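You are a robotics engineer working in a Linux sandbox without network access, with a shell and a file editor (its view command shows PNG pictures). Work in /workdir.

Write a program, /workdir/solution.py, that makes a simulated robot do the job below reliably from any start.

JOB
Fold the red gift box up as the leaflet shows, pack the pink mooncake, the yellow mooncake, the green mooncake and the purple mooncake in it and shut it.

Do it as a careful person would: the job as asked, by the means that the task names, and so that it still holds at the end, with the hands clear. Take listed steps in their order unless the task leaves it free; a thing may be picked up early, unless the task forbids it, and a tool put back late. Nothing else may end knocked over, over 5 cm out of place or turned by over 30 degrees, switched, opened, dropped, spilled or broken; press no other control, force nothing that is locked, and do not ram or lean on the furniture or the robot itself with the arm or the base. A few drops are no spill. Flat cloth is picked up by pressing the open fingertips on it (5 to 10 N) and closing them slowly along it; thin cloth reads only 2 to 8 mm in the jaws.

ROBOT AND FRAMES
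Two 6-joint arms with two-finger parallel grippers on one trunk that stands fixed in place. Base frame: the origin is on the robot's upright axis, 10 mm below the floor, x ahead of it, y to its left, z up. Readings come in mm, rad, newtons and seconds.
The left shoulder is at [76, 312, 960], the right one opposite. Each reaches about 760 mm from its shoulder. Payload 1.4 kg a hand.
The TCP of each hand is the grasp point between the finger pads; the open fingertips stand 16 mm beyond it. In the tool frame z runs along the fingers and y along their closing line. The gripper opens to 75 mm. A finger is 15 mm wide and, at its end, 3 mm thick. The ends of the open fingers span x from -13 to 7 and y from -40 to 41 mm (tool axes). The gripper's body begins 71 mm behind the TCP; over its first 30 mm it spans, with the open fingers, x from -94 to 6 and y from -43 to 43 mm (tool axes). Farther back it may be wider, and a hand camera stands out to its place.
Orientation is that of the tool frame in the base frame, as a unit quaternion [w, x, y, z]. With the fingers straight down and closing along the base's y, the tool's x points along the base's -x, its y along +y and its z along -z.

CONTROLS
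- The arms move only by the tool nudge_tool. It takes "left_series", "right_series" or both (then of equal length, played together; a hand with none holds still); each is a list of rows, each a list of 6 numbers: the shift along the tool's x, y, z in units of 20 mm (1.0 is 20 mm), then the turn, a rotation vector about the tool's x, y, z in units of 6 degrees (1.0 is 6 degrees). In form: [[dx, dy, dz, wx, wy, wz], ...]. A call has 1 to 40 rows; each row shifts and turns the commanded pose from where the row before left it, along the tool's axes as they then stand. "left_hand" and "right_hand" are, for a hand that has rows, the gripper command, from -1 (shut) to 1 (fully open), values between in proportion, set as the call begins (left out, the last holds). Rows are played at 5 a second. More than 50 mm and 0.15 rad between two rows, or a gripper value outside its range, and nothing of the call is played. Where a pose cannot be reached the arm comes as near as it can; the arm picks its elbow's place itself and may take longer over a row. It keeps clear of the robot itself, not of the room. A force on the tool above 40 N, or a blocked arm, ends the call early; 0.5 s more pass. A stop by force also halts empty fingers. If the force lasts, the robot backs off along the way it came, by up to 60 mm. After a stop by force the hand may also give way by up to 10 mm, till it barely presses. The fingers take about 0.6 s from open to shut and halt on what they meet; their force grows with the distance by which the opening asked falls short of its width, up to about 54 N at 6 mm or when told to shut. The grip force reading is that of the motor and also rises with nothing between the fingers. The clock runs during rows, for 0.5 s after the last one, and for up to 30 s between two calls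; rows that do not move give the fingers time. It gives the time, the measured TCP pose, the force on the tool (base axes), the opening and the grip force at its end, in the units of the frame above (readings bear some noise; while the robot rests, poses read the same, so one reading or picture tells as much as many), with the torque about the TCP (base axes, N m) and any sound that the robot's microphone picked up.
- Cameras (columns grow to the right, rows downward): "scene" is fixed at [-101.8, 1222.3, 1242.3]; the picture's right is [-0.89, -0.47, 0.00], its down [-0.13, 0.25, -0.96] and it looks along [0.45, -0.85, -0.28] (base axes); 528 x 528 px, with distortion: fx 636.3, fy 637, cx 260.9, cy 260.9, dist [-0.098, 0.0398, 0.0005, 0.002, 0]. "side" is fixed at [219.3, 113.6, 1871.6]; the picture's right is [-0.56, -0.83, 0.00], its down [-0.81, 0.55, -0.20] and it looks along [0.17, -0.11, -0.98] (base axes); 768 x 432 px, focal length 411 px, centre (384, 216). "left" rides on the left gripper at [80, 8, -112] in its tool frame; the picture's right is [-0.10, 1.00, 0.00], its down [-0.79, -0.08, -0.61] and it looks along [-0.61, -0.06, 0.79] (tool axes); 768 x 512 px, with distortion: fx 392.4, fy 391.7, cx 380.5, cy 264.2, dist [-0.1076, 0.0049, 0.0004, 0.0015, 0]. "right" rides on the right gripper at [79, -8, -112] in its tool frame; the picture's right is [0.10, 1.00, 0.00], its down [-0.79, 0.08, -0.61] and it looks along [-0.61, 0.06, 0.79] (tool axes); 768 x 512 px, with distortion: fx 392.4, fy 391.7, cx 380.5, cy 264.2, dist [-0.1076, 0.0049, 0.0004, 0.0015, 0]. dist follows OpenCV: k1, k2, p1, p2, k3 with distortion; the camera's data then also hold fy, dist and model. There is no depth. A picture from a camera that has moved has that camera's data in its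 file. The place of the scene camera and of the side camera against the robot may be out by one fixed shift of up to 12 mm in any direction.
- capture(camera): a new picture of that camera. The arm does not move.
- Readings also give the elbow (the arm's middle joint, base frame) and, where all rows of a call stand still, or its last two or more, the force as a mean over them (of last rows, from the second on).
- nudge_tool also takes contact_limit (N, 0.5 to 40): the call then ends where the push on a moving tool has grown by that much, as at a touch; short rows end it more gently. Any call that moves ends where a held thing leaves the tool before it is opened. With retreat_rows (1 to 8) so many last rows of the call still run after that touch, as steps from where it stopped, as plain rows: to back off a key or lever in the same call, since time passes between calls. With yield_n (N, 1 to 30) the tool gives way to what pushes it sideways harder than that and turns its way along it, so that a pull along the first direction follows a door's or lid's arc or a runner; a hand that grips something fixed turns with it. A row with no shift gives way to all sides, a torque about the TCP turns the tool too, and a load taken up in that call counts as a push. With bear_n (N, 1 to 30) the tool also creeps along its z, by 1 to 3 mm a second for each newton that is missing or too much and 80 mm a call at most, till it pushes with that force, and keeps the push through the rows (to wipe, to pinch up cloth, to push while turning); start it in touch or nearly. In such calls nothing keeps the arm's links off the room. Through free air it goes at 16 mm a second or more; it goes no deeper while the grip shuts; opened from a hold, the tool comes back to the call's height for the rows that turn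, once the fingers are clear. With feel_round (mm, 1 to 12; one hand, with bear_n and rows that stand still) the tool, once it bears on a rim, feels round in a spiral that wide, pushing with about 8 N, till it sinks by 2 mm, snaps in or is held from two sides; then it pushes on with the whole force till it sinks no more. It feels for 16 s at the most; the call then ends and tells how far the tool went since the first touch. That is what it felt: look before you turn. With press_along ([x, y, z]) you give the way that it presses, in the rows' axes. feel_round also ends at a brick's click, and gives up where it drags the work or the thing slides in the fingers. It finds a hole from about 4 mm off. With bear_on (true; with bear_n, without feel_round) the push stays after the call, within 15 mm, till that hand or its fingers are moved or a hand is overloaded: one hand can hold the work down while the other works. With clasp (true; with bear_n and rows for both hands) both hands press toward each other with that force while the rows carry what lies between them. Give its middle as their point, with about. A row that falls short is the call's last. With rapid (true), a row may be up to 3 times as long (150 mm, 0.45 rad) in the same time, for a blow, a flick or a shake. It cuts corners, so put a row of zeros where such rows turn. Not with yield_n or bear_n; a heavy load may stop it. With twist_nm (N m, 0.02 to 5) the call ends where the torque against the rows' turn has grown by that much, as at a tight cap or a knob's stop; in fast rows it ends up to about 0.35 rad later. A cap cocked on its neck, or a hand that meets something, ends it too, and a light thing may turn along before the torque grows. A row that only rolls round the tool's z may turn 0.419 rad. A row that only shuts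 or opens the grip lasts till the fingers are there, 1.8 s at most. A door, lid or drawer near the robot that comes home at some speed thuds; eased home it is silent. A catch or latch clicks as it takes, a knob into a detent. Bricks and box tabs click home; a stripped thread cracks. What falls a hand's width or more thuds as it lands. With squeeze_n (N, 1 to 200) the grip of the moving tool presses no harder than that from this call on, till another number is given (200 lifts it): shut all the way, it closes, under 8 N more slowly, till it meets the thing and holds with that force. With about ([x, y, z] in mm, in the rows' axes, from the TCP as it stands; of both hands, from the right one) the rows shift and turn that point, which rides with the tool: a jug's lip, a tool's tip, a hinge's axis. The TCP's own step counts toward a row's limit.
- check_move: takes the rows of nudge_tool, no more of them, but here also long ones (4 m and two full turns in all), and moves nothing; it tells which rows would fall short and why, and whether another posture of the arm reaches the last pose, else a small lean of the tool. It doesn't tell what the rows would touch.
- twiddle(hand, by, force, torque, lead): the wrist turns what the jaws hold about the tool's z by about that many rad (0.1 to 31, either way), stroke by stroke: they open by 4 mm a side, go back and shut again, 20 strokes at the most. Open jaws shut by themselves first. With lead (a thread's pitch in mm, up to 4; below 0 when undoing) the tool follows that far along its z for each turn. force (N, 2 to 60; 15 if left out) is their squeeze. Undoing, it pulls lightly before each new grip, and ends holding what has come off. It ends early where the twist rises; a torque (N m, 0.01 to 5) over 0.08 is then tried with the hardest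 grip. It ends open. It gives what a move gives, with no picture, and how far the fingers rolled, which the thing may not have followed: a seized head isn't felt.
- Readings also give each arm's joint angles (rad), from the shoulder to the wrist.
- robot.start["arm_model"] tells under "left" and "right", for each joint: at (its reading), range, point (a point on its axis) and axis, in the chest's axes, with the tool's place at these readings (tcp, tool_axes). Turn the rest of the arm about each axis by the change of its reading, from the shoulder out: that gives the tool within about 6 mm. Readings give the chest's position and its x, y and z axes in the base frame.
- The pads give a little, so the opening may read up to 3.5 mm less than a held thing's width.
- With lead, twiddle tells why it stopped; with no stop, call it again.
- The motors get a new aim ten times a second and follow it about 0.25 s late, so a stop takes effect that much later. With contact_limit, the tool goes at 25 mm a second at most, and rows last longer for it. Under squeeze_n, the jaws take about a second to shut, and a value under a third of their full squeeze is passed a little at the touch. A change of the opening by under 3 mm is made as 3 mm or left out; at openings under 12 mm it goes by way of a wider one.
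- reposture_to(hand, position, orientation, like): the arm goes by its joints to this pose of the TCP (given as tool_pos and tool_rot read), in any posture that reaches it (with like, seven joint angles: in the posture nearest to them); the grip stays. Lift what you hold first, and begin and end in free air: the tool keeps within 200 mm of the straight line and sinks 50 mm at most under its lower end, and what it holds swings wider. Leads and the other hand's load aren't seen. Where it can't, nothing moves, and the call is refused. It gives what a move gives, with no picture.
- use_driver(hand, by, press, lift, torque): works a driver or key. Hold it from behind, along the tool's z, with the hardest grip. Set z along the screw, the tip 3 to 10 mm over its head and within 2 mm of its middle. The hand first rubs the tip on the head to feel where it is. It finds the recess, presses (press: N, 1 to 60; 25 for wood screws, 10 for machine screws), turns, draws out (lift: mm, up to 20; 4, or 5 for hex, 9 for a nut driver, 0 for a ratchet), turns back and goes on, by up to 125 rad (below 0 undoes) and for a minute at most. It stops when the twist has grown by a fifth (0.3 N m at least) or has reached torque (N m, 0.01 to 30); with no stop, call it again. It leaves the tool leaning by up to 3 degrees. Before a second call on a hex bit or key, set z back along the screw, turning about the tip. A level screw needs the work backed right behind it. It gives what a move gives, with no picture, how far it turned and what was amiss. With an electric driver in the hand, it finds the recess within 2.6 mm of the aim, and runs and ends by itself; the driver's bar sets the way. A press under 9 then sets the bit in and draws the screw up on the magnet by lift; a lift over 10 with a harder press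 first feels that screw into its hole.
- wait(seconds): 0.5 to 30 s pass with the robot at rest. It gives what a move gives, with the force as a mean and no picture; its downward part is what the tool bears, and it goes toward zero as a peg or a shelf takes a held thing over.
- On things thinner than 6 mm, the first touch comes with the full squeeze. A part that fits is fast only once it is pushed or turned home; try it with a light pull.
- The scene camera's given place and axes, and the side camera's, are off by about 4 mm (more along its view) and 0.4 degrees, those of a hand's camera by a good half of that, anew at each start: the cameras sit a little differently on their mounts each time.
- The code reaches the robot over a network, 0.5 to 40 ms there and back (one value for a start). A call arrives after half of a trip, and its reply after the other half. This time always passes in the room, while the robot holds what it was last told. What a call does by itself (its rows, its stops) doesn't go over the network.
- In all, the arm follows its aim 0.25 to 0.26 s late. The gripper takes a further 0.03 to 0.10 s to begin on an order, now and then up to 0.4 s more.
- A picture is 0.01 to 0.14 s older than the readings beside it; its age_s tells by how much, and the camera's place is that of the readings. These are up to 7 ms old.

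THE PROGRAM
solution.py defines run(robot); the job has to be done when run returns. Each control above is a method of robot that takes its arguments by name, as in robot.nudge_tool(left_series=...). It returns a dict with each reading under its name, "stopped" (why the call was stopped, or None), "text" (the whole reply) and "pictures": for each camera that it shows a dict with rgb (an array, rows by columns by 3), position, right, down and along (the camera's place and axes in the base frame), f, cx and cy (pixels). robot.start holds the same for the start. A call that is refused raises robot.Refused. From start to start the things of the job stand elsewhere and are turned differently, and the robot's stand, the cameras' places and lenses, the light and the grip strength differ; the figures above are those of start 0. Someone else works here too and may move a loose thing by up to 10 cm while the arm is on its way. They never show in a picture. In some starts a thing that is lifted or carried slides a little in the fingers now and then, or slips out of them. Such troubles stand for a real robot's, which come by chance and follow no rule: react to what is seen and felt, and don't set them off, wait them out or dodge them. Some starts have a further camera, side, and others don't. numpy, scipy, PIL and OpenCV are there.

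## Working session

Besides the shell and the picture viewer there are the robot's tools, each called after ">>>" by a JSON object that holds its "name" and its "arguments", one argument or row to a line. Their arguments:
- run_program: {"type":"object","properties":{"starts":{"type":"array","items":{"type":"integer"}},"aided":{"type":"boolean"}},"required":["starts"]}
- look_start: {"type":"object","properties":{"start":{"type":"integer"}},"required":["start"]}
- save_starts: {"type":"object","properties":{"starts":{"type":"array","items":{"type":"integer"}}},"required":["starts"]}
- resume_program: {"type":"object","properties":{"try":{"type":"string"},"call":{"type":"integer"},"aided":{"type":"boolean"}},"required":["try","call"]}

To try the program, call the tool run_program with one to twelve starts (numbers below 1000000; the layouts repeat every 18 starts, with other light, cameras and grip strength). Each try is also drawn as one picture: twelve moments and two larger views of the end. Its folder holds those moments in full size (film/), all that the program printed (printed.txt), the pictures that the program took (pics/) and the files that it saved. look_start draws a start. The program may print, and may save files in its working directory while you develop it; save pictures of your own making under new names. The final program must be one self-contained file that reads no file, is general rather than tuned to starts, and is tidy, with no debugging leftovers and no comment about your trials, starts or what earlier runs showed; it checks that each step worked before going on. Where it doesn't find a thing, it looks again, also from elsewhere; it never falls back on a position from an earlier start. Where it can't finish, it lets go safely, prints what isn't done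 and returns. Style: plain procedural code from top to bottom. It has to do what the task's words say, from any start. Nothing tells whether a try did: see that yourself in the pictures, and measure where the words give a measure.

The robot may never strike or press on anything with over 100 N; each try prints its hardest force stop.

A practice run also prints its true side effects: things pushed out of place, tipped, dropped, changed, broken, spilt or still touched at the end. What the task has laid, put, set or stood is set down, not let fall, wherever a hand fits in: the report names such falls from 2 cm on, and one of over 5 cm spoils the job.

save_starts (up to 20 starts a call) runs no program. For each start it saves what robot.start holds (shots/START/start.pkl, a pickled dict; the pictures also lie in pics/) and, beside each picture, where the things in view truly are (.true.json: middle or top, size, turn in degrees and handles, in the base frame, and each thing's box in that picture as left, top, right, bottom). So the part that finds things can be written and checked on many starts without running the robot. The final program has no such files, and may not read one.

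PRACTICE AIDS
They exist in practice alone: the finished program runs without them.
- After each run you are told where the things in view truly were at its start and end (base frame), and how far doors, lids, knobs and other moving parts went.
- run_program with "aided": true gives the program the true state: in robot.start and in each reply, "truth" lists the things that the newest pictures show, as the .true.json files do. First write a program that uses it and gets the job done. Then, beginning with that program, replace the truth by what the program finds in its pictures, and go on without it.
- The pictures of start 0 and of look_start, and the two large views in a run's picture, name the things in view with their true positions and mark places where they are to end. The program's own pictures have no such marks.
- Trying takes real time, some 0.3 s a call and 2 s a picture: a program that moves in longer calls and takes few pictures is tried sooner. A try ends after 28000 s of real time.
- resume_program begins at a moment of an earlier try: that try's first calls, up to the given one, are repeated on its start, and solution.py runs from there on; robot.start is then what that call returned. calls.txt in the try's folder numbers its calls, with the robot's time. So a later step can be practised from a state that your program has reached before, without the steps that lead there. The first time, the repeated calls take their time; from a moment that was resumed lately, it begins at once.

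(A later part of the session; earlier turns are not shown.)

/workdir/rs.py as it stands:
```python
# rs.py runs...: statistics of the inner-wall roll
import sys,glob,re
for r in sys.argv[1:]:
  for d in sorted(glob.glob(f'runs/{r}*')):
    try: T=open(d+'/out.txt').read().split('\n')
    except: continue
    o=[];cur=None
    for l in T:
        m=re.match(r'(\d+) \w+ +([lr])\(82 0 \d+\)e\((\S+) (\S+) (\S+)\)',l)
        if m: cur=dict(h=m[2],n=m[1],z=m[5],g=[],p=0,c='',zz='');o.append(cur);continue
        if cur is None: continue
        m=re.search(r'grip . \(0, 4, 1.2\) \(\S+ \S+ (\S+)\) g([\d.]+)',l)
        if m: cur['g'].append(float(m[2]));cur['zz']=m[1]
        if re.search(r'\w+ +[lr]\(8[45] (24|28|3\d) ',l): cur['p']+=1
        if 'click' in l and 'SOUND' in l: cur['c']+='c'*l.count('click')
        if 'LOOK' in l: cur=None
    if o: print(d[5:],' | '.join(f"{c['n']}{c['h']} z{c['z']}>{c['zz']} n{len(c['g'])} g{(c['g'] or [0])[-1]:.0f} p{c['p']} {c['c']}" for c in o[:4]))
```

>>> {"name": "run_program", "arguments": {
  "starts": [300,301,302,303,304,305,306,307,308,309,310,325],
  "aided": true
}}

```text
start 300: the program ran to its end; ended at 876 s after 506 calls; force stops 0; side effects: none; picture: runs/097_start300/film.png
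truly, at the start (base frame, mm): red gift box middle [325.0, -49.0, 749.0], turned -95.0 degrees; pink mooncake middle [542.0, -263.0, 760.0], turned -159.0 degrees; red gift box inside top [329.0, -49.0, 751.0], turned -95.0 degrees; yellow mooncake middle [437.0, -266.0, 760.0], turned -117.0 degrees; green mooncake middle [521.0, 348.0, 760.0], turned -92.0 degrees; purple mooncake middle [374.0, 293.0, 760.0], turned -5.0 degrees; red gift box left wall top middle [339.0, 100.0, 749.0], turned to 0.0 degrees (shut 90.0, open 0.0); red gift box left inner wall middle [342.0, 132.0, 749.0], turned to 0.0 degrees (shut 90.0, open 0.0); red gift box left outer wall middle [336.0, 68.0, 749.0], turned to 0.0 degrees (shut 90.0, open 0.0); red gift box left front ear middle [245.0, 72.0, 749.0], turned to -0.0 degrees (shut 90.0, open 0.0); red gift box left back ear middle [427.0, 55.0, 749.0], turned to 0.0 degrees (shut 90.0, open 0.0); red gift box right outer wall middle [314.0, -166.0, 749.0], turned to 0.0 degrees (shut 90.0, open 0.0); red gift box front wall middle [233.0, -40.0, 749.0], turned to 0.0 degrees (shut 90.0, open 0.0); red gift box right wall top middle [311.0, -198.0, 749.0], turned to 0.0 degrees (shut 90.0, open 0.0); red gift box right inner wall middle [308.0, -230.0, 749.0], turned to 0.0 degrees (shut 90.0, open 0.0); red gift box right front ear middle [223.0, -153.0, 749.0], turned to -0.0 degrees (shut 90.0, open 0.0)
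truly, at the end (base frame, mm): red gift box middle [427.0, -3.0, 749.0], turned -89.0 degrees; red gift box right wall top middle [429.0, -88.0, 808.0], turned to 80.1 degrees (shut 90.0, open 0.0); red gift box left wall top middle [426.0, 83.0, 808.0], turned to 80.4 degrees (shut 90.0, open 0.0); red gift box right outer wall middle [429.0, -91.0, 778.0], turned to 89.6 degrees (shut 90.0, open 0.0); red gift box left outer wall middle [426.0, 86.0, 778.0], turned to 89.6 degrees (shut 90.0, open 0.0); red gift box right inner wall middle [429.0, -84.0, 780.0], turned to 99.1 degrees (shut 90.0, open 0.0); red gift box left inner wall middle [426.0, 79.0, 780.0], turned to 98.8 degrees (shut 90.0, open 0.0)
truly, parts that move: red gift box left wall top turns from 90 (shut) to 0 (open) degrees: 0 at the start, 0 to 98.3 on the way, 80.4 at the end; red gift box left inner wall turns from 90 (shut) to 0 (open) degrees: 0 at the start, 0 to 109.3 on the way, 98.8 at the end; red gift box left outer wall turns from 90 (shut) to 0 (open) degrees: 0 at the start, -0.1 to 90.5 on the way, 89.6 at the end; red gift box left front ear turns from 90 (shut) to 0 (open) degrees: -0 at the start, -0 to 150.6 on the way, 89.6 at the end; red gift box left back ear turns from 90 (shut) to 0 (open) degrees: 0 at the start, -41 to 139 on the way, 89.6 at the end; red gift box right outer wall turns from 90 (shut) to 0 (open) degrees: 0 at the start, 0 to 90.5 on the way, 89.6 at the end; red gift box front wall turns from 90 (shut) to 0 (open) degrees: 0 at the start, 0 to 127.1 on the way, 89.1 at the end; red gift box right wall top turns from 90 (shut) to 0 (open) degrees: 0 at the start, 0 to 98.3 on the way, 80.1 at the end

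start 301: the program ran to its end; ended at 902 s after 527 calls; force stops 0; side effects: none; picture: runs/097_start301/film.png
truly, at the start (base frame, mm): red gift box middle [436.0, -150.0, 744.0], turned -105.0 degrees; pink mooncake middle [391.0, -436.0, 755.0], turned -80.0 degrees; red gift box inside top [440.0, -151.0, 746.0], turned -105.0 degrees; yellow mooncake middle [538.0, -384.0, 755.0], turned -133.0 degrees; green mooncake middle [672.0, 8.0, 755.0], turned 6.0 degrees; purple mooncake middle [402.0, 122.0, 755.0], turned 22.0 degrees; red gift box right front ear middle [318.0, -236.0, 744.0], turned to -0.0 degrees (shut 90.0, open 0.0); red gift box right outer wall middle [406.0, -264.0, 744.0], turned to 0.0 degrees (shut 90.0, open 0.0); red gift box right wall top middle [397.0, -295.0, 744.0], turned to 0.0 degrees (shut 90.0, open 0.0); red gift box front wall middle [347.0, -126.0, 744.0], turned to 0.0 degrees (shut 90.0, open 0.0); red gift box right inner wall middle [389.0, -325.0, 744.0], turned to 0.0 degrees (shut 90.0, open 0.0); red gift box right back ear middle [495.0, -283.0, 744.0], turned to 0.0 degrees (shut 90.0, open 0.0); red gift box back wall middle [526.0, -174.0, 744.0], turned to -0.0 degrees (shut 90.0, open 0.0); red gift box left front ear middle [377.0, -17.0, 744.0], turned to -0.0 degrees (shut 90.0, open 0.0); red gift box left outer wall middle [467.0, -37.0, 744.0], turned to 0.0 degrees (shut 90.0, open 0.0); red gift box left wall top middle [475.0, -5.0, 744.0], turned to 0.0 degrees (shut 90.0, open 0.0)
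truly, at the end (base frame, mm): red gift box middle [404.0, -2.0, 744.0], turned -86.0 degrees; red gift box left wall top middle [397.0, 83.0, 802.0], turned to 85.7 degrees (shut 90.0, open 0.0); red gift box right wall top middle [411.0, -87.0, 802.0], turned to 86.1 degrees (shut 90.0, open 0.0); red gift box left outer wall middle [397.0, 86.0, 773.0], turned to 89.5 degrees (shut 90.0, open 0.0); red gift box left inner wall middle [398.0, 79.0, 774.0], turned to 93.6 degrees (shut 90.0, open 0.0); red gift box right outer wall middle [411.0, -90.0, 773.0], turned to 89.5 degrees (shut 90.0, open 0.0); red gift box right inner wall middle [410.0, -83.0, 774.0], turned to 93.2 degrees (shut 90.0, open 0.0); red gift box right lid wing middle [409.0, -76.0, 779.0], turned to 96.2 degrees (shut 90.0, open 0.0)
truly, parts that move: red gift box right front ear turns from 90 (shut) to 0 (open) degrees: -0 at the start, -0 to 153.9 on the way, 89.6 at the end; red gift box right outer wall turns from 90 (shut) to 0 (open) degrees: 0 at the start, 0 to 90.6 on the way, 89.5 at the end; red gift box right wall top turns from 90 (shut) to 0 (open) degrees: 0 at the start, 0 to 98 on the way, 86.1 at the end; red gift box front wall turns from 90 (shut) to 0 (open) degrees: 0 at the start, 0 to 127.1 on the way, 89.1 at the end; red gift box right inner wall turns from 90 (shut) to 0 (open) degrees: 0 at the start, 0 to 109.8 on the way, 93.2 at the end; red gift box right back ear turns from 90 (shut) to 0 (open) degrees: 0 at the start, -42.1 to 139.3 on the way, 89.6 at the end; red gift box back wall turns from 90 (shut) to 0 (open) degrees: -0 at the start, -0 to 152.2 on the way, 91.3 at the end; red gift box left front ear turns from 90 (shut) to 0 (open) degrees: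 -0 at the start, -0 to 156.1 on the way, 89.6 at the end

start 302: the program ran to its end; ended at 879 s after 509 calls; force stops 0; side effects: none; picture: runs/097_start302/film.png
truly, at the start (base frame, mm): red gift box middle [362.0, -106.0, 746.0], turned -130.0 degrees; pink mooncake middle [478.0, -470.0, 757.0], turned 40.0 degrees; red gift box inside top [365.0, -109.0, 748.0], turned -130.0 degrees; yellow mooncake middle [574.0, -379.0, 757.0], turned -66.0 degrees; green mooncake middle [573.0, 190.0, 757.0], turned 16.0 degrees; purple mooncake middle [694.0, 225.0, 757.0], turned 127.0 degrees; red gift box right lid wing middle [442.0, -301.0, 746.0], turned to 0.0 degrees (shut 90.0, open 0.0); red gift box right inner wall middle [246.0, -246.0, 746.0], turned to 0.0 degrees (shut 90.0, open 0.0); red gift box right back ear middle [360.0, -252.0, 746.0], turned to 0.0 degrees (shut 90.0, open 0.0); red gift box right wall top middle [266.0, -222.0, 746.0], turned to 0.0 degrees (shut 90.0, open 0.0); red gift box right outer wall middle [287.0, -197.0, 746.0], turned to 0.0 degrees (shut 90.0, open 0.0); red gift box left front ear middle [363.0, 40.0, 746.0], turned to -0.0 degrees (shut 90.0, open 0.0)
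truly, at the end (base frame, mm): red gift box middle [413.0, 0.0, 746.0], turned -89.0 degrees; red gift box left wall top middle [411.0, 85.0, 805.0], turned to 80.1 degrees (shut 90.0, open 0.0); red gift box right wall top middle [416.0, -85.0, 805.0], turned to 81.4 degrees (shut 90.0, open 0.0); red gift box left outer wall middle [411.0, 88.0, 775.0], turned to 89.6 degrees (shut 90.0, open 0.0); red gift box right outer wall middle [416.0, -89.0, 775.0], turned to 89.6 degrees (shut 90.0, open 0.0); red gift box left inner wall middle [411.0, 81.0, 777.0], turned to 99.1 degrees (shut 90.0, open 0.0); red gift box right inner wall middle [415.0, -82.0, 777.0], turned to 97.8 degrees (shut 90.0, open 0.0); red gift box right lid wing middle [415.0, -75.0, 781.0], turned to 96.9 degrees (shut 90.0, open 0.0)
truly, parts that move: red gift box right lid wing turns from 90 (shut) to 0 (open) degrees: 0 at the start, 0 to 172 on the way, 96.9 at the end; red gift box right inner wall turns from 90 (shut) to 0 (open) degrees: 0 at the start, 0 to 109.6 on the way, 97.8 at the end; red gift box right back ear turns from 90 (shut) to 0 (open) degrees: 0 at the start, -45.9 to 140.8 on the way, 89.6 at the end; red gift box right wall top turns from 90 (shut) to 0 (open) degrees: 0 at the start, 0 to 98.3 on the way, 81.4 at the end; red gift box right outer wall turns from 90 (shut) to 0 (open) degrees: 0 at the start, 0 to 90.5 on the way, 89.6 at the end; red gift box left front ear turns from 90 (shut) to 0 (open) degrees: -0 at the start, -0 to 151.7 on the way, 89.6 at the end; red gift box right front ear turns from 90 (shut) to 0 (open) degrees: -0 at the start, -0 to 150.6 on the way, 89.6 at the end; red gift box back wall turns from 90 (shut) to 0 (open) degrees: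 -0 at the start, -0 to 153.3 on the way, 91.3 at the end

start 303: the program ran to its end; ended at 858 s after 489 calls; force stops 0; side effects: none; picture: runs/097_start303/film.png
truly, at the start (base frame, mm): red gift box middle [399.0, -73.0, 746.0], turned -108.0 degrees; pink mooncake middle [511.0, -329.0, 757.0], turned -73.0 degrees; red gift box inside top [403.0, -75.0, 748.0], turned -108.0 degrees; yellow mooncake middle [417.0, -377.0, 757.0], turned 32.0 degrees; green mooncake middle [412.0, 222.0, 757.0], turned -31.0 degrees; purple mooncake middle [582.0, 131.0, 757.0], turned -31.0 degrees; red gift box left front ear middle [348.0, 63.0, 746.0], turned to -0.0 degrees (shut 90.0, open 0.0); red gift box left wall top middle [446.0, 69.0, 746.0], turned to 0.0 degrees (shut 90.0, open 0.0); red gift box left outer wall middle [436.0, 38.0, 746.0], turned to 0.0 degrees (shut 90.0, open 0.0); red gift box left inner wall middle [457.0, 99.0, 746.0], turned to 0.0 degrees (shut 90.0, open 0.0); red gift box front wall middle [311.0, -44.0, 746.0], turned to 0.0 degrees (shut 90.0, open 0.0); red gift box right inner wall middle [341.0, -246.0, 746.0], turned to 0.0 degrees (shut 90.0, open 0.0); red gift box right wall top middle [351.0, -215.0, 746.0], turned to 0.0 degrees (shut 90.0, open 0.0); red gift box right outer wall middle [362.0, -185.0, 746.0], turned to 0.0 degrees (shut 90.0, open 0.0); red gift box right front ear middle [276.0, -152.0, 746.0], turned to -0.0 degrees (shut 90.0, open 0.0); red gift box right back ear middle [450.0, -210.0, 746.0], turned to 0.0 degrees (shut 90.0, open 0.0)
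truly, at the end (base frame, mm): red gift box middle [403.0, 9.0, 746.0], turned -89.0 degrees; red gift box left wall top middle [400.0, 94.0, 805.0], turned to 79.7 degrees (shut 90.0, open 0.0); red gift box left outer wall middle [400.0, 97.0, 775.0], turned to 89.6 degrees (shut 90.0, open 0.0); red gift box left inner wall middle [401.0, 90.0, 777.0], turned to 99.5 degrees (shut 90.0, open 0.0); red gift box right wall top middle [405.0, -76.0, 805.0], turned to 83.9 degrees (shut 90.0, open 0.0); red gift box right outer wall middle [405.0, -80.0, 775.0], turned to 89.6 degrees (shut 90.0, open 0.0); red gift box right inner wall middle [405.0, -73.0, 776.0], turned to 95.4 degrees (shut 90.0, open 0.0); red gift box right lid wing middle [404.0, -65.0, 780.0], turned to 97.3 degrees (shut 90.0, open 0.0)
truly, parts that move: red gift box left front ear turns from 90 (shut) to 0 (open) degrees: -0 at the start, -0 to 150.8 on the way, 89.6 at the end; red gift box left wall top turns from 90 (shut) to 0 (open) degrees: 0 at the start, 0 to 97.6 on the way, 79.7 at the end; red gift box left outer wall turns from 90 (shut) to 0 (open) degrees: 0 at the start, -0.1 to 90.8 on the way, 89.6 at the end; red gift box left inner wall turns from 90 (shut) to 0 (open) degrees: 0 at the start, 0 to 109.8 on the way, 99.5 at the end; red gift box front wall turns from 90 (shut) to 0 (open) degrees: 0 at the start, 0 to 127.7 on the way, 89.1 at the end; red gift box right inner wall turns from 90 (shut) to 0 (open) degrees: 0 at the start, 0 to 110.2 on the way, 95.4 at the end; red gift box right wall top turns from 90 (shut) to 0 (open) degrees: 0 at the start, 0 to 98.1 on the way, 83.9 at the end; red gift box right outer wall turns from 90 (shut) to 0 (open) degrees: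 0 at the start, 0 to 90.6 on the way, 89.6 at the end

start 304: the program ran to its end; ended at 881 s after 510 calls; force stops 0; side effects: none; picture: runs/097_start304/film.png
truly, at the start (base frame, mm): red gift box middle [463.0, 7.0, 747.0], turned -93.0 degrees; pink mooncake middle [563.0, -191.0, 757.0], turned 88.0 degrees; red gift box inside top [467.0, 6.0, 748.0], turned -93.0 degrees; yellow mooncake middle [578.0, -303.0, 757.0], turned -139.0 degrees; green mooncake middle [577.0, 230.0, 757.0], turned -24.0 degrees; purple mooncake middle [441.0, 344.0, 757.0], turned 151.0 degrees; red gift box left front ear middle [377.0, 124.0, 747.0], turned to -0.0 degrees (shut 90.0, open 0.0); red gift box front wall middle [371.0, 11.0, 747.0], turned to 0.0 degrees (shut 90.0, open 0.0); red gift box left outer wall middle [468.0, 124.0, 747.0], turned to 0.0 degrees (shut 90.0, open 0.0); red gift box left wall top middle [470.0, 156.0, 747.0], turned to 0.0 degrees (shut 90.0, open 0.0); red gift box left inner wall middle [471.0, 188.0, 747.0], turned to 0.0 degrees (shut 90.0, open 0.0); red gift box right front ear middle [366.0, -103.0, 747.0], turned to -0.0 degrees (shut 90.0, open 0.0); red gift box left back ear middle [560.0, 116.0, 747.0], turned to 0.0 degrees (shut 90.0, open 0.0); red gift box back wall middle [556.0, 2.0, 747.0], turned to -0.0 degrees (shut 90.0, open 0.0); red gift box right outer wall middle [458.0, -111.0, 747.0], turned to 0.0 degrees (shut 90.0, open 0.0); red gift box right wall top middle [456.0, -143.0, 747.0], turned to 0.0 degrees (shut 90.0, open 0.0)
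truly, at the end (base frame, mm): red gift box middle [389.0, -10.0, 747.0], turned -86.0 degrees; red gift box right wall top middle [395.0, -95.0, 805.0], turned to 80.6 degrees (shut 90.0, open 0.0); red gift box right outer wall middle [395.0, -98.0, 776.0], turned to 89.6 degrees (shut 90.0, open 0.0); red gift box left wall top middle [384.0, 75.0, 805.0], turned to 81.2 degrees (shut 90.0, open 0.0); red gift box right inner wall middle [395.0, -91.0, 777.0], turned to 98.6 degrees (shut 90.0, open 0.0); red gift box right lid wing middle [394.0, -84.0, 781.0], turned to 96.5 degrees (shut 90.0, open 0.0); red gift box left outer wall middle [383.0, 79.0, 776.0], turned to 89.6 degrees (shut 90.0, open 0.0); red gift box left inner wall middle [384.0, 72.0, 777.0], turned to 98.0 degrees (shut 90.0, open 0.0)
truly, parts that move: red gift box left front ear turns from 90 (shut) to 0 (open) degrees: -0 at the start, -0 to 155.6 on the way, 89.6 at the end; red gift box front wall turns from 90 (shut) to 0 (open) degrees: 0 at the start, 0 to 126.8 on the way, 89.1 at the end; red gift box left outer wall turns from 90 (shut) to 0 (open) degrees: 0 at the start, -0.1 to 90.5 on the way, 89.6 at the end; red gift box left wall top turns from 90 (shut) to 0 (open) degrees: 0 at the start, 0 to 97.8 on the way, 81.2 at the end; red gift box left inner wall turns from 90 (shut) to 0 (open) degrees: 0 at the start, 0 to 109.9 on the way, 98 at the end; red gift box right front ear turns from 90 (shut) to 0 (open) degrees: -0 at the start, -0 to 153.8 on the way, 89.6 at the end; red gift box left back ear turns from 90 (shut) to 0 (open) degrees: 0 at the start, -57.1 to 137.6 on the way, 89.6 at the end; red gift box back wall turns from 90 (shut) to 0 (open) degrees: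 -0 at the start, -0 to 156 on the way, 91.3 at the end

start 305: the program ran to its end; ended at 908 s after 525 calls; force stops 0; side effects: none; picture: runs/097_start305/film.png
truly, at the start (base frame, mm): red gift box middle [437.0, -249.0, 750.0], turned 15.0 degrees; pink mooncake middle [225.0, -467.0, 761.0], turned -168.0 degrees; red gift box inside top [436.0, -245.0, 752.0], turned 15.0 degrees; yellow mooncake middle [454.0, -611.0, 761.0], turned -156.0 degrees; green mooncake middle [553.0, -28.0, 761.0], turned 101.0 degrees; purple mooncake middle [574.0, 69.0, 761.0], turned 143.0 degrees; red gift box left inner wall middle [261.0, -295.0, 750.0], turned to 0.0 degrees (shut 90.0, open 0.0); red gift box left wall top middle [292.0, -287.0, 750.0], turned to 0.0 degrees (shut 90.0, open 0.0); red gift box left outer wall middle [324.0, -279.0, 750.0], turned to 0.0 degrees (shut 90.0, open 0.0); red gift box left front ear middle [351.0, -367.0, 750.0], turned to -0.0 degrees (shut 90.0, open 0.0); red gift box left back ear middle [304.0, -189.0, 750.0], turned to 0.0 degrees (shut 90.0, open 0.0); red gift box left lid wing middle [295.0, -94.0, 750.0], turned to 0.0 degrees (shut 90.0, open 0.0); red gift box front wall middle [461.0, -339.0, 750.0], turned to 0.0 degrees (shut 90.0, open 0.0); red gift box back wall middle [414.0, -159.0, 750.0], turned to -0.0 degrees (shut 90.0, open 0.0); red gift box lid middle [391.0, -71.0, 750.0], turned to 0.0 degrees (shut 90.0, open 0.0); red gift box right outer wall middle [551.0, -220.0, 750.0], turned to 0.0 degrees (shut 90.0, open 0.0)
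truly, at the end (base frame, mm): red gift box middle [401.0, -7.0, 750.0], turned -94.0 degrees; red gift box right wall top middle [396.0, -92.0, 809.0], turned to 80.2 degrees (shut 90.0, open 0.0); red gift box right outer wall middle [395.0, -95.0, 779.0], turned to 89.6 degrees (shut 90.0, open 0.0); red gift box left wall top middle [406.0, 78.0, 809.0], turned to 82.1 degrees (shut 90.0, open 0.0); red gift box right inner wall middle [396.0, -88.0, 781.0], turned to 99.0 degrees (shut 90.0, open 0.0); red gift box left outer wall middle [406.0, 81.0, 779.0], turned to 89.6 degrees (shut 90.0, open 0.0); red gift box left inner wall middle [406.0, 74.0, 781.0], turned to 97.1 degrees (shut 90.0, open 0.0)
truly, parts that move: red gift box left inner wall turns from 90 (shut) to 0 (open) degrees: 0 at the start, 0 to 109.6 on the way, 97.1 at the end; red gift box left wall top turns from 90 (shut) to 0 (open) degrees: 0 at the start, 0 to 98.3 on the way, 82.1 at the end; red gift box left outer wall turns from 90 (shut) to 0 (open) degrees: 0 at the start, -0.1 to 91.1 on the way, 89.6 at the end; red gift box left front ear turns from 90 (shut) to 0 (open) degrees: -0 at the start, -0 to 153.9 on the way, 89.6 at the end; red gift box left back ear turns from 90 (shut) to 0 (open) degrees: 0 at the start, -55.6 to 139.5 on the way, 89.6 at the end; red gift box left lid wing turns from 90 (shut) to 0 (open) degrees: 0 at the start, 0 to 172 on the way, 97.7 at the end; red gift box front wall turns from 90 (shut) to 0 (open) degrees: 0 at the start, 0 to 127.4 on the way, 89.1 at the end; red gift box back wall turns from 90 (shut) to 0 (open) degrees: -0 at the start, -0 to 156.1 on the way, 91.3 at the end

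start 306: the program ran to its end; ended at 889 s after 522 calls; force stops 0; side effects: none; picture: runs/097_start306/film.png
truly, at the start (base frame, mm): red gift box middle [467.0, 12.0, 750.0], turned -39.0 degrees; pink mooncake middle [532.0, -319.0, 760.0], turned -118.0 degrees; red gift box inside top [469.0, 15.0, 751.0], turned -39.0 degrees; yellow mooncake middle [694.0, -177.0, 760.0], turned 18.0 degrees; green mooncake middle [547.0, 448.0, 760.0], turned 84.0 degrees; purple mooncake middle [439.0, 315.0, 760.0], turned 92.0 degrees; red gift box left inner wall middle [326.0, 127.0, 750.0], turned to 0.0 degrees (shut 90.0, open 0.0); red gift box left wall top middle [351.0, 107.0, 750.0], turned to 0.0 degrees (shut 90.0, open 0.0); red gift box left outer wall middle [376.0, 86.0, 750.0], turned to 0.0 degrees (shut 90.0, open 0.0); red gift box left front ear middle [321.0, 13.0, 750.0], turned to -0.0 degrees (shut 90.0, open 0.0); red gift box left back ear middle [437.0, 155.0, 750.0], turned to 0.0 degrees (shut 90.0, open 0.0); red gift box left lid wing middle [509.0, 218.0, 750.0], turned to 0.0 degrees (shut 90.0, open 0.0); red gift box front wall middle [408.0, -60.0, 750.0], turned to 0.0 degrees (shut 90.0, open 0.0); red gift box back wall middle [526.0, 84.0, 750.0], turned to -0.0 degrees (shut 90.0, open 0.0); red gift box lid middle [584.0, 154.0, 750.0], turned to 0.0 degrees (shut 90.0, open 0.0); red gift box right outer wall middle [557.0, -63.0, 750.0], turned to 0.0 degrees (shut 90.0, open 0.0)
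truly, at the end (base frame, mm): red gift box middle [386.0, 2.0, 750.0], turned -90.0 degrees; red gift box left wall top middle [386.0, 87.0, 808.0], turned to 84.7 degrees (shut 90.0, open 0.0); red gift box right wall top middle [386.0, -83.0, 808.0], turned to 80.4 degrees (shut 90.0, open 0.0); red gift box left outer wall middle [386.0, 90.0, 779.0], turned to 89.5 degrees (shut 90.0, open 0.0); red gift box right outer wall middle [386.0, -87.0, 779.0], turned to 89.6 degrees (shut 90.0, open 0.0); red gift box left inner wall middle [386.0, 83.0, 780.0], turned to 94.6 degrees (shut 90.0, open 0.0); red gift box right inner wall middle [386.0, -80.0, 780.0], turned to 98.8 degrees (shut 90.0, open 0.0); red gift box right lid wing middle [386.0, -72.0, 784.0], turned to 97.6 degrees (shut 90.0, open 0.0)
truly, parts that move: red gift box left inner wall turns from 90 (shut) to 0 (open) degrees: 0 at the start, 0 to 110 on the way, 94.6 at the end; red gift box left wall top turns from 90 (shut) to 0 (open) degrees: 0 at the start, 0 to 97.8 on the way, 84.7 at the end; red gift box left outer wall turns from 90 (shut) to 0 (open) degrees: 0 at the start, -0.1 to 91 on the way, 89.5 at the end; red gift box left front ear turns from 90 (shut) to 0 (open) degrees: -0 at the start, -0 to 154.8 on the way, 89.6 at the end; red gift box left back ear turns from 90 (shut) to 0 (open) degrees: 0 at the start, -49.8 to 136.8 on the way, 89.6 at the end; red gift box left lid wing turns from 90 (shut) to 0 (open) degrees: 0 at the start, 0 to 172 on the way, 97.3 at the end; red gift box front wall turns from 90 (shut) to 0 (open) degrees: 0 at the start, 0 to 127.6 on the way, 89.1 at the end; red gift box back wall turns from 90 (shut) to 0 (open) degrees: -0 at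 the start, -0 to 154.5 on the way, 91.3 at the end
Trouble: the yellow mooncake slipped out of the fingers

start 307: the program ran to its end; ended at 979 s after 553 calls; force stops 0; side effects: none; picture: runs/097_start307/film.png
truly, at the start (base frame, mm): red gift box middle [333.0, -282.0, 737.0], turned -99.0 degrees; pink mooncake middle [238.0, -540.0, 747.0], turned 10.0 degrees; red gift box inside top [337.0, -283.0, 738.0], turned -99.0 degrees; yellow mooncake middle [509.0, -553.0, 747.0], turned 121.0 degrees; green mooncake middle [643.0, -143.0, 747.0], turned 172.0 degrees; purple mooncake middle [448.0, -28.0, 747.0], turned -154.0 degrees; red gift box right wall top middle [311.0, -430.0, 737.0], turned to 0.0 degrees (shut 90.0, open 0.0); red gift box right inner wall middle [306.0, -462.0, 737.0], turned to 0.0 degrees (shut 90.0, open 0.0); red gift box right outer wall middle [316.0, -398.0, 737.0], turned to 0.0 degrees (shut 90.0, open 0.0); red gift box right front ear middle [226.0, -380.0, 737.0], turned to -0.0 degrees (shut 90.0, open 0.0); red gift box right back ear middle [407.0, -408.0, 737.0], turned to 0.0 degrees (shut 90.0, open 0.0); red gift box front wall middle [242.0, -268.0, 737.0], turned to 0.0 degrees (shut 90.0, open 0.0); red gift box back wall middle [425.0, -296.0, 737.0], turned to -0.0 degrees (shut 90.0, open 0.0); red gift box right lid wing middle [503.0, -407.0, 737.0], turned to 0.0 degrees (shut 90.0, open 0.0); red gift box lid middle [516.0, -310.0, 737.0], turned to -0.0 degrees (shut 90.0, open 0.0); red gift box left outer wall middle [351.0, -166.0, 737.0], turned to 0.0 degrees (shut 90.0, open 0.0)
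truly, at the end (base frame, mm): red gift box middle [424.0, -151.0, 737.0], turned -93.0 degrees; red gift box right wall top middle [420.0, -236.0, 795.0], turned to 82.3 degrees (shut 90.0, open 0.0); red gift box right outer wall middle [420.0, -240.0, 766.0], turned to 89.6 degrees (shut 90.0, open 0.0); red gift box right inner wall middle [420.0, -233.0, 767.0], turned to 96.9 degrees (shut 90.0, open 0.0); red gift box right lid wing middle [420.0, -226.0, 771.0], turned to 96.9 degrees (shut 90.0, open 0.0); red gift box front wall middle [360.0, -148.0, 765.0], turned to 89.2 degrees (shut 90.0, open 0.0); red gift box tuck flap middle [363.0, -148.0, 765.0], turned to 88.7 degrees (shut 90.0, open 0.0); red gift box lid middle [425.0, -151.0, 792.0], turned to 90.9 degrees (shut 90.0, open 0.0); red gift box back wall middle [487.0, -154.0, 766.0], turned to 91.2 degrees (shut 90.0, open 0.0); red gift box left wall top middle [428.0, -66.0, 795.0], turned to 81.9 degrees (shut 90.0, open 0.0)
truly, parts that move: red gift box right wall top turns from 90 (shut) to 0 (open) degrees: 0 at the start, 0 to 98.9 on the way, 82.3 at the end; red gift box right inner wall turns from 90 (shut) to 0 (open) degrees: 0 at the start, 0 to 109.8 on the way, 96.9 at the end; red gift box right outer wall turns from 90 (shut) to 0 (open) degrees: 0 at the start, -0.1 to 90.5 on the way, 89.6 at the end; red gift box right front ear turns from 90 (shut) to 0 (open) degrees: -0 at the start, -0 to 153.3 on the way, 89.6 at the end; red gift box right back ear turns from 90 (shut) to 0 (open) degrees: 0 at the start, -27.9 to 140.3 on the way, 89.6 at the end; red gift box front wall turns from 90 (shut) to 0 (open) degrees: 0 at the start, -0.1 to 126.7 on the way, 89.2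 at the end; red gift box back wall turns from 90 (shut) to 0 (open) degrees: -0 at the start, -0.1 to 148.2 on the way, 91.2 at the end; red gift box right lid wing turns from 90 (shut) to 0 (open) degrees: 0 at the start, 0 to 172 on the way, 96.9 at the end

start 308: the program ran to its end; ended at 912 s after 522 calls; force stops 0; side effects: none; picture: runs/097_start308/film.png
truly, at the start (base frame, mm): red gift box middle [308.0, 19.0, 745.0], turned -83.0 degrees; pink mooncake middle [507.0, -232.0, 756.0], turned -104.0 degrees; red gift box inside top [312.0, 19.0, 747.0], turned -83.0 degrees; yellow mooncake middle [612.0, -121.0, 756.0], turned -147.0 degrees; green mooncake middle [393.0, 332.0, 756.0], turned -173.0 degrees; purple mooncake middle [520.0, 343.0, 756.0], turned 131.0 degrees; red gift box right outer wall middle [322.0, -98.0, 745.0], turned to 0.0 degrees (shut 90.0, open 0.0); red gift box right wall top middle [326.0, -130.0, 745.0], turned to 0.0 degrees (shut 90.0, open 0.0); red gift box right inner wall middle [330.0, -161.0, 745.0], turned to 0.0 degrees (shut 90.0, open 0.0); red gift box right back ear middle [413.0, -82.0, 745.0], turned to 0.0 degrees (shut 90.0, open 0.0); red gift box right front ear middle [231.0, -105.0, 745.0], turned to -0.0 degrees (shut 90.0, open 0.0); red gift box back wall middle [400.0, 30.0, 745.0], turned to -0.0 degrees (shut 90.0, open 0.0); red gift box front wall middle [216.0, 7.0, 745.0], turned to 0.0 degrees (shut 90.0, open 0.0); red gift box left wall top middle [289.0, 168.0, 745.0], turned to 0.0 degrees (shut 90.0, open 0.0); red gift box left outer wall middle [293.0, 136.0, 745.0], turned to 0.0 degrees (shut 90.0, open 0.0); red gift box left inner wall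 middle [285.0, 199.0, 745.0], turned to 0.0 degrees (shut 90.0, open 0.0)
truly, at the end (base frame, mm): red gift box middle [417.0, 0.0, 745.0], turned -87.0 degrees; red gift box left wall top middle [413.0, 85.0, 804.0], turned to 80.1 degrees (shut 90.0, open 0.0); red gift box right wall top middle [421.0, -85.0, 804.0], turned to 80.7 degrees (shut 90.0, open 0.0); red gift box left outer wall middle [412.0, 89.0, 774.0], turned to 89.6 degrees (shut 90.0, open 0.0); red gift box left inner wall middle [413.0, 81.0, 776.0], turned to 99.1 degrees (shut 90.0, open 0.0); red gift box right outer wall middle [421.0, -88.0, 774.0], turned to 89.6 degrees (shut 90.0, open 0.0); red gift box right inner wall middle [421.0, -81.0, 776.0], turned to 98.5 degrees (shut 90.0, open 0.0)
truly, parts that move: red gift box right outer wall turns from 90 (shut) to 0 (open) degrees: 0 at the start, 0 to 90.6 on the way, 89.6 at the end; red gift box right wall top turns from 90 (shut) to 0 (open) degrees: 0 at the start, 0 to 99.2 on the way, 80.7 at the end; red gift box right inner wall turns from 90 (shut) to 0 (open) degrees: 0 at the start, 0 to 109.4 on the way, 98.5 at the end; red gift box right back ear turns from 90 (shut) to 0 (open) degrees: 0 at the start, -39 to 139.8 on the way, 89.6 at the end; red gift box right front ear turns from 90 (shut) to 0 (open) degrees: -0 at the start, -0 to 152.7 on the way, 89.6 at the end; red gift box back wall turns from 90 (shut) to 0 (open) degrees: -0 at the start, -0.1 to 151.3 on the way, 91.3 at the end; red gift box front wall turns from 90 (shut) to 0 (open) degrees: 0 at the start, 0 to 126.1 on the way, 89.1 at the end; red gift box left wall top turns from 90 (shut) to 0 (open) degrees: 0 at the start, 0 to 98.8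 on the way, 80.1 at the end

start 309: the program ran to its end; ended at 846 s after 485 calls; force stops 0; side effects: none; picture: runs/097_start309/film.png
truly, at the start (base frame, mm): red gift box middle [452.0, -100.0, 746.0], turned -93.0 degrees; pink mooncake middle [568.0, -367.0, 757.0], turned 124.0 degrees; red gift box inside top [456.0, -100.0, 748.0], turned -93.0 degrees; yellow mooncake middle [717.0, -295.0, 757.0], turned -98.0 degrees; green mooncake middle [622.0, 297.0, 757.0], turned -172.0 degrees; purple mooncake middle [649.0, 83.0, 757.0], turned 179.0 degrees; red gift box right front ear middle [355.0, -209.0, 746.0], turned to -0.0 degrees (shut 90.0, open 0.0); red gift box front wall middle [359.0, -95.0, 746.0], turned to 0.0 degrees (shut 90.0, open 0.0); red gift box right outer wall middle [447.0, -217.0, 746.0], turned to 0.0 degrees (shut 90.0, open 0.0); red gift box right wall top middle [445.0, -249.0, 746.0], turned to 0.0 degrees (shut 90.0, open 0.0); red gift box right inner wall middle [444.0, -281.0, 746.0], turned to 0.0 degrees (shut 90.0, open 0.0); red gift box left front ear middle [366.0, 18.0, 746.0], turned to -0.0 degrees (shut 90.0, open 0.0); red gift box left outer wall middle [457.0, 18.0, 746.0], turned to 0.0 degrees (shut 90.0, open 0.0); red gift box right back ear middle [538.0, -217.0, 746.0], turned to 0.0 degrees (shut 90.0, open 0.0); red gift box back wall middle [545.0, -104.0, 746.0], turned to -0.0 degrees (shut 90.0, open 0.0); red gift box left wall top middle [459.0, 50.0, 746.0], turned to 0.0 degrees (shut 90.0, open 0.0)
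truly, at the end (base frame, mm): red gift box middle [406.0, 3.0, 746.0], turned -87.0 degrees; red gift box left wall top middle [402.0, 88.0, 805.0], turned to 80.0 degrees (shut 90.0, open 0.0); red gift box right wall top middle [410.0, -83.0, 805.0], turned to 82.9 degrees (shut 90.0, open 0.0); red gift box left outer wall middle [402.0, 91.0, 775.0], turned to 89.6 degrees (shut 90.0, open 0.0); red gift box left inner wall middle [402.0, 84.0, 777.0], turned to 99.2 degrees (shut 90.0, open 0.0); red gift box right outer wall middle [410.0, -86.0, 775.0], turned to 89.6 degrees (shut 90.0, open 0.0); red gift box right inner wall middle [410.0, -79.0, 776.0], turned to 96.4 degrees (shut 90.0, open 0.0)
truly, parts that move: red gift box right front ear turns from 90 (shut) to 0 (open) degrees: -0 at the start, -0 to 155.4 on the way, 89.6 at the end; red gift box front wall turns from 90 (shut) to 0 (open) degrees: 0 at the start, 0 to 127.1 on the way, 89.1 at the end; red gift box right outer wall turns from 90 (shut) to 0 (open) degrees: 0 at the start, 0 to 90.6 on the way, 89.6 at the end; red gift box right wall top turns from 90 (shut) to 0 (open) degrees: 0 at the start, 0 to 98.1 on the way, 82.9 at the end; red gift box right inner wall turns from 90 (shut) to 0 (open) degrees: 0 at the start, 0 to 109.2 on the way, 96.4 at the end; red gift box left front ear turns from 90 (shut) to 0 (open) degrees: -0 at the start, -0 to 153.8 on the way, 89.6 at the end; red gift box left outer wall turns from 90 (shut) to 0 (open) degrees: 0 at the start, -0.1 to 90.5 on the way, 89.6 at the end; red gift box right back ear turns from 90 (shut) to 0 (open) degrees: 0 at the start, -29.4 to 136.9 on the way, 89.6 at the end

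start 310: the program ran to its end; ended at 871 s after 502 calls; force stops 0; side effects: none; picture: runs/097_start310/film.png
truly, at the start (base frame, mm): red gift box middle [421.0, 64.0, 751.0], turned -78.0 degrees; pink mooncake middle [597.0, -219.0, 761.0], turned -142.0 degrees; red gift box inside top [425.0, 65.0, 752.0], turned -78.0 degrees; yellow mooncake middle [491.0, -309.0, 761.0], turned -46.0 degrees; green mooncake middle [519.0, 353.0, 761.0], turned 104.0 degrees; purple mooncake middle [690.0, 253.0, 761.0], turned 15.0 degrees; red gift box left front ear middle [308.0, 155.0, 751.0], turned to -0.0 degrees (shut 90.0, open 0.0); red gift box front wall middle [331.0, 44.0, 751.0], turned to 0.0 degrees (shut 90.0, open 0.0); red gift box left outer wall middle [396.0, 179.0, 751.0], turned to 0.0 degrees (shut 90.0, open 0.0); red gift box left wall top middle [390.0, 210.0, 751.0], turned to 0.0 degrees (shut 90.0, open 0.0); red gift box left inner wall middle [383.0, 242.0, 751.0], turned to 0.0 degrees (shut 90.0, open 0.0); red gift box left back ear middle [487.0, 194.0, 751.0], turned to 0.0 degrees (shut 90.0, open 0.0); red gift box right front ear middle [356.0, -66.0, 751.0], turned to -0.0 degrees (shut 90.0, open 0.0); red gift box back wall middle [512.0, 84.0, 751.0], turned to -0.0 degrees (shut 90.0, open 0.0); red gift box right outer wall middle [446.0, -51.0, 751.0], turned to 0.0 degrees (shut 90.0, open 0.0); red gift box right wall top middle [453.0, -82.0, 751.0], turned to 0.0 degrees (shut 90.0, open 0.0)
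truly, at the end (base frame, mm): red gift box middle [406.0, 7.0, 751.0], turned -86.0 degrees; red gift box left wall top middle [400.0, 92.0, 809.0], turned to 80.5 degrees (shut 90.0, open 0.0); red gift box left outer wall middle [400.0, 95.0, 780.0], turned to 89.6 degrees (shut 90.0, open 0.0); red gift box left inner wall middle [400.0, 88.0, 781.0], turned to 98.7 degrees (shut 90.0, open 0.0); red gift box right wall top middle [411.0, -78.0, 809.0], turned to 80.9 degrees (shut 90.0, open 0.0); red gift box right outer wall middle [411.0, -81.0, 780.0], turned to 89.6 degrees (shut 90.0, open 0.0); red gift box right inner wall middle [411.0, -74.0, 781.0], turned to 98.3 degrees (shut 90.0, open 0.0)
truly, parts that move: red gift box left front ear turns from 90 (shut) to 0 (open) degrees: -0 at the start, -0.1 to 156.2 on the way, 89.6 at the end; red gift box front wall turns from 90 (shut) to 0 (open) degrees: 0 at the start, 0 to 126.5 on the way, 89.1 at the end; red gift box left outer wall turns from 90 (shut) to 0 (open) degrees: 0 at the start, -0.1 to 91 on the way, 89.6 at the end; red gift box left wall top turns from 90 (shut) to 0 (open) degrees: 0 at the start, 0 to 97.7 on the way, 80.5 at the end; red gift box left inner wall turns from 90 (shut) to 0 (open) degrees: 0 at the start, 0 to 109.5 on the way, 98.7 at the end; red gift box left back ear turns from 90 (shut) to 0 (open) degrees: 0 at the start, -35.2 to 138.2 on the way, 89.6 at the end; red gift box right front ear turns from 90 (shut) to 0 (open) degrees: -0 at the start, -0 to 156 on the way, 89.6 at the end; red gift box back wall turns from 90 (shut) to 0 (open) degrees: -0 at the start, -0.1 to 150.2 on the way, 91.3 at the end

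start 325: the program ran to its end; ended at 888 s after 504 calls; force stops 0; side effects: none; picture: runs/097_start325/film.png
truly, at the start (base frame, mm): red gift box middle [333.0, -282.0, 739.0], turned -99.0 degrees; pink mooncake middle [238.0, -540.0, 750.0], turned 10.0 degrees; red gift box inside top [337.0, -283.0, 741.0], turned -99.0 degrees; yellow mooncake middle [509.0, -553.0, 750.0], turned 121.0 degrees; green mooncake middle [643.0, -143.0, 750.0], turned 172.0 degrees; purple mooncake middle [448.0, -28.0, 750.0], turned -154.0 degrees; red gift box right front ear middle [226.0, -380.0, 739.0], turned to -0.0 degrees (shut 90.0, open 0.0); red gift box front wall middle [242.0, -268.0, 739.0], turned to 0.0 degrees (shut 90.0, open 0.0); red gift box right outer wall middle [316.0, -398.0, 739.0], turned to 0.0 degrees (shut 90.0, open 0.0); red gift box right wall top middle [311.0, -430.0, 739.0], turned to 0.0 degrees (shut 90.0, open 0.0); red gift box right inner wall middle [306.0, -462.0, 739.0], turned to 0.0 degrees (shut 90.0, open 0.0); red gift box right back ear middle [407.0, -408.0, 739.0], turned to 0.0 degrees (shut 90.0, open 0.0); red gift box left front ear middle [260.0, -156.0, 739.0], turned to -0.0 degrees (shut 90.0, open 0.0); red gift box back wall middle [425.0, -296.0, 739.0], turned to -0.0 degrees (shut 90.0, open 0.0); red gift box left outer wall middle [351.0, -166.0, 739.0], turned to 0.0 degrees (shut 90.0, open 0.0); red gift box left wall top middle [356.0, -134.0, 739.0], turned to 0.0 degrees (shut 90.0, open 0.0)
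truly, at the end (base frame, mm): red gift box middle [436.0, -134.0, 739.0], turned -90.0 degrees; red gift box right wall top middle [435.0, -219.0, 797.0], turned to 86.3 degrees (shut 90.0, open 0.0); red gift box right outer wall middle [435.0, -222.0, 768.0], turned to 89.5 degrees (shut 90.0, open 0.0); red gift box right inner wall middle [435.0, -215.0, 769.0], turned to 93.0 degrees (shut 90.0, open 0.0); red gift box right lid wing middle [435.0, -208.0, 774.0], turned to 96.9 degrees (shut 90.0, open 0.0); red gift box front wall middle [372.0, -133.0, 768.0], turned to 89.2 degrees (shut 90.0, open 0.0); red gift box tuck flap middle [375.0, -133.0, 767.0], turned to 88.7 degrees (shut 90.0, open 0.0); red gift box lid middle [436.0, -134.0, 795.0], turned to 90.9 degrees (shut 90.0, open 0.0)
truly, parts that move: red gift box right front ear turns from 90 (shut) to 0 (open) degrees: -0 at the start, -0 to 150 on the way, 89.6 at the end; red gift box front wall turns from 90 (shut) to 0 (open) degrees: 0 at the start, 0 to 126.5 on the way, 89.2 at the end; red gift box right outer wall turns from 90 (shut) to 0 (open) degrees: 0 at the start, -0.1 to 90.5 on the way, 89.5 at the end; red gift box right wall top turns from 90 (shut) to 0 (open) degrees: 0 at the start, 0 to 99 on the way, 86.3 at the end; red gift box right inner wall turns from 90 (shut) to 0 (open) degrees: 0 at the start, 0 to 109 on the way, 93 at the end; red gift box right back ear turns from 90 (shut) to 0 (open) degrees: 0 at the start, -28.5 to 142 on the way, 89.6 at the end; red gift box left front ear turns from 90 (shut) to 0 (open) degrees: -0 at the start, -0 to 153 on the way, 89.6 at the end; red gift box back wall turns from 90 (shut) to 0 (open) degrees: -0 at the start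, -0 to 148.4 on the way, 91.2 at the end
```

```bash
cd /workdir && ./q 097; python3 rs.py 097
```

```text
300 |0 |55 |102 |135 |153 |171 |220 |253 c, c c, c |322 |406 |483 t=876 L=91 LIW=99 LLW=96 RIW=99 RLW=96 TF=89
301 |0 |47 |110 |143 |161 |179 |228 |261 c, c c, c |332 |427 480:RLW55+11 491:RLW55+10 |504 t=902 L=91 LIW=94 LLW=96 RIW=93 RLW=96 TF=89
302 |0 |53 |102 |135 |153 |171 |220 |253 c, c c, c |322 |409 |486 t=879 L=91 LIW=99 LLW=97 RIW=98 RLW=97 TF=89
303 |0 |53 |96 |129 |147 |164 |213 OOR left 
304 |0 |55 |100 |148 |166 |184 |233 |266 c, c c, c |327 |410 |487 t=881 L=91 LIW=98 LLW=97 RIW=99 RLW=96 TF=89
305 |0 |45 |117 |150 |168 |186 |235 |268 c, c c, c |329 |425 |502 t=908 L=91 LIW=97 LLW=98 RIW=99 RLW=98 TF=89
306 |0 |55 ye! |121 |154 |172 |190 |239 |272 c, c c, c |336 |422 |499 t=889 L=91 LIW=95 LLW=97 RIW=99 RLW=98 TF=89
307 |0 |43 |88 |136 |154 |171 |220 OOR left 
308 |0 |55 |100 |134 |152 |170 |219 |252 c, c c, c |336 |422 |499 t=912 L=91 LIW=99 LLW=97 RIW=98 RLW=97 TF=89
309 |0 |51 |74 |107 |125 |142 |191 |224 c, c c, c |285 ye! |385 |462 t=846 L=91 LIW=99 LLW=97 RIW=96 RLW=97 TF=89
310 |0 |53 |89 |122 |140 |157 |206 |239 c, c c, c |306 |402 422:LLW55+22 455:RLW55+34 466:RLW55+35 |479 t=872 L=91 LIW=99 LLW=97 RIW=98 RLW=97 TF=89
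325 |0 |43 |88 |121 |139 |156 |205 OOR left 
097_start300 268l z9>12 n3 g10 p1 cc | 304r z13> n0 g0 p0  | 306r z10>14 n4 g10 p1 cc
097_start301 276l z11>15 n2 g9 p4 cc | 318r z9>12 n2 g9 p2 cc
097_start302 268l z11>14 n3 g10 p1 cc | 304r z11>15 n4 g10 p2 cc
097_start303 262l z10>12 n1 g9 p1 cc | 294r z9>13 n1 g9 p2 cc
097_start304 281l z9>12 n1 g10 p1 cc | 313r z13>16 n3 g10 p1 cc
097_start305 283l z16> n0 g0 p0  | 285l z8>12 n1 g9 p1 cc | 317r z13>16 n2 g9 p1 cc
097_start306 287l z10>13 n1 g9 p3 cc | 324r z11>14 n2 g10 p1 cc
097_start307 269l z22> n0 g0 p0  | 272l z17> n0 g0 p0  | 274l z15>18 n4 g10 p5 cc | 323r z11>14 n2 g10 p1 cc
097_start308 267l z16> n0 g0 p0  | 269l z12>15 n7 g10 p2 cc | 314r z15> n0 g0 p0  | 316r z11>14 n6 g10 p1 cc
097_start309 239l z11>14 n2 g10 p1 cc | 273r z7>11 n1 g9 p2 cc
097_start310 292r z10>14 n3 g10 p1 cc
097_start325 254l z18> n0 g0 p0  | 257l z17> n0 g0 p0  | 259l z12>14 n1 g10 p1 cc | 291r z14> n0 g0 p0 
```

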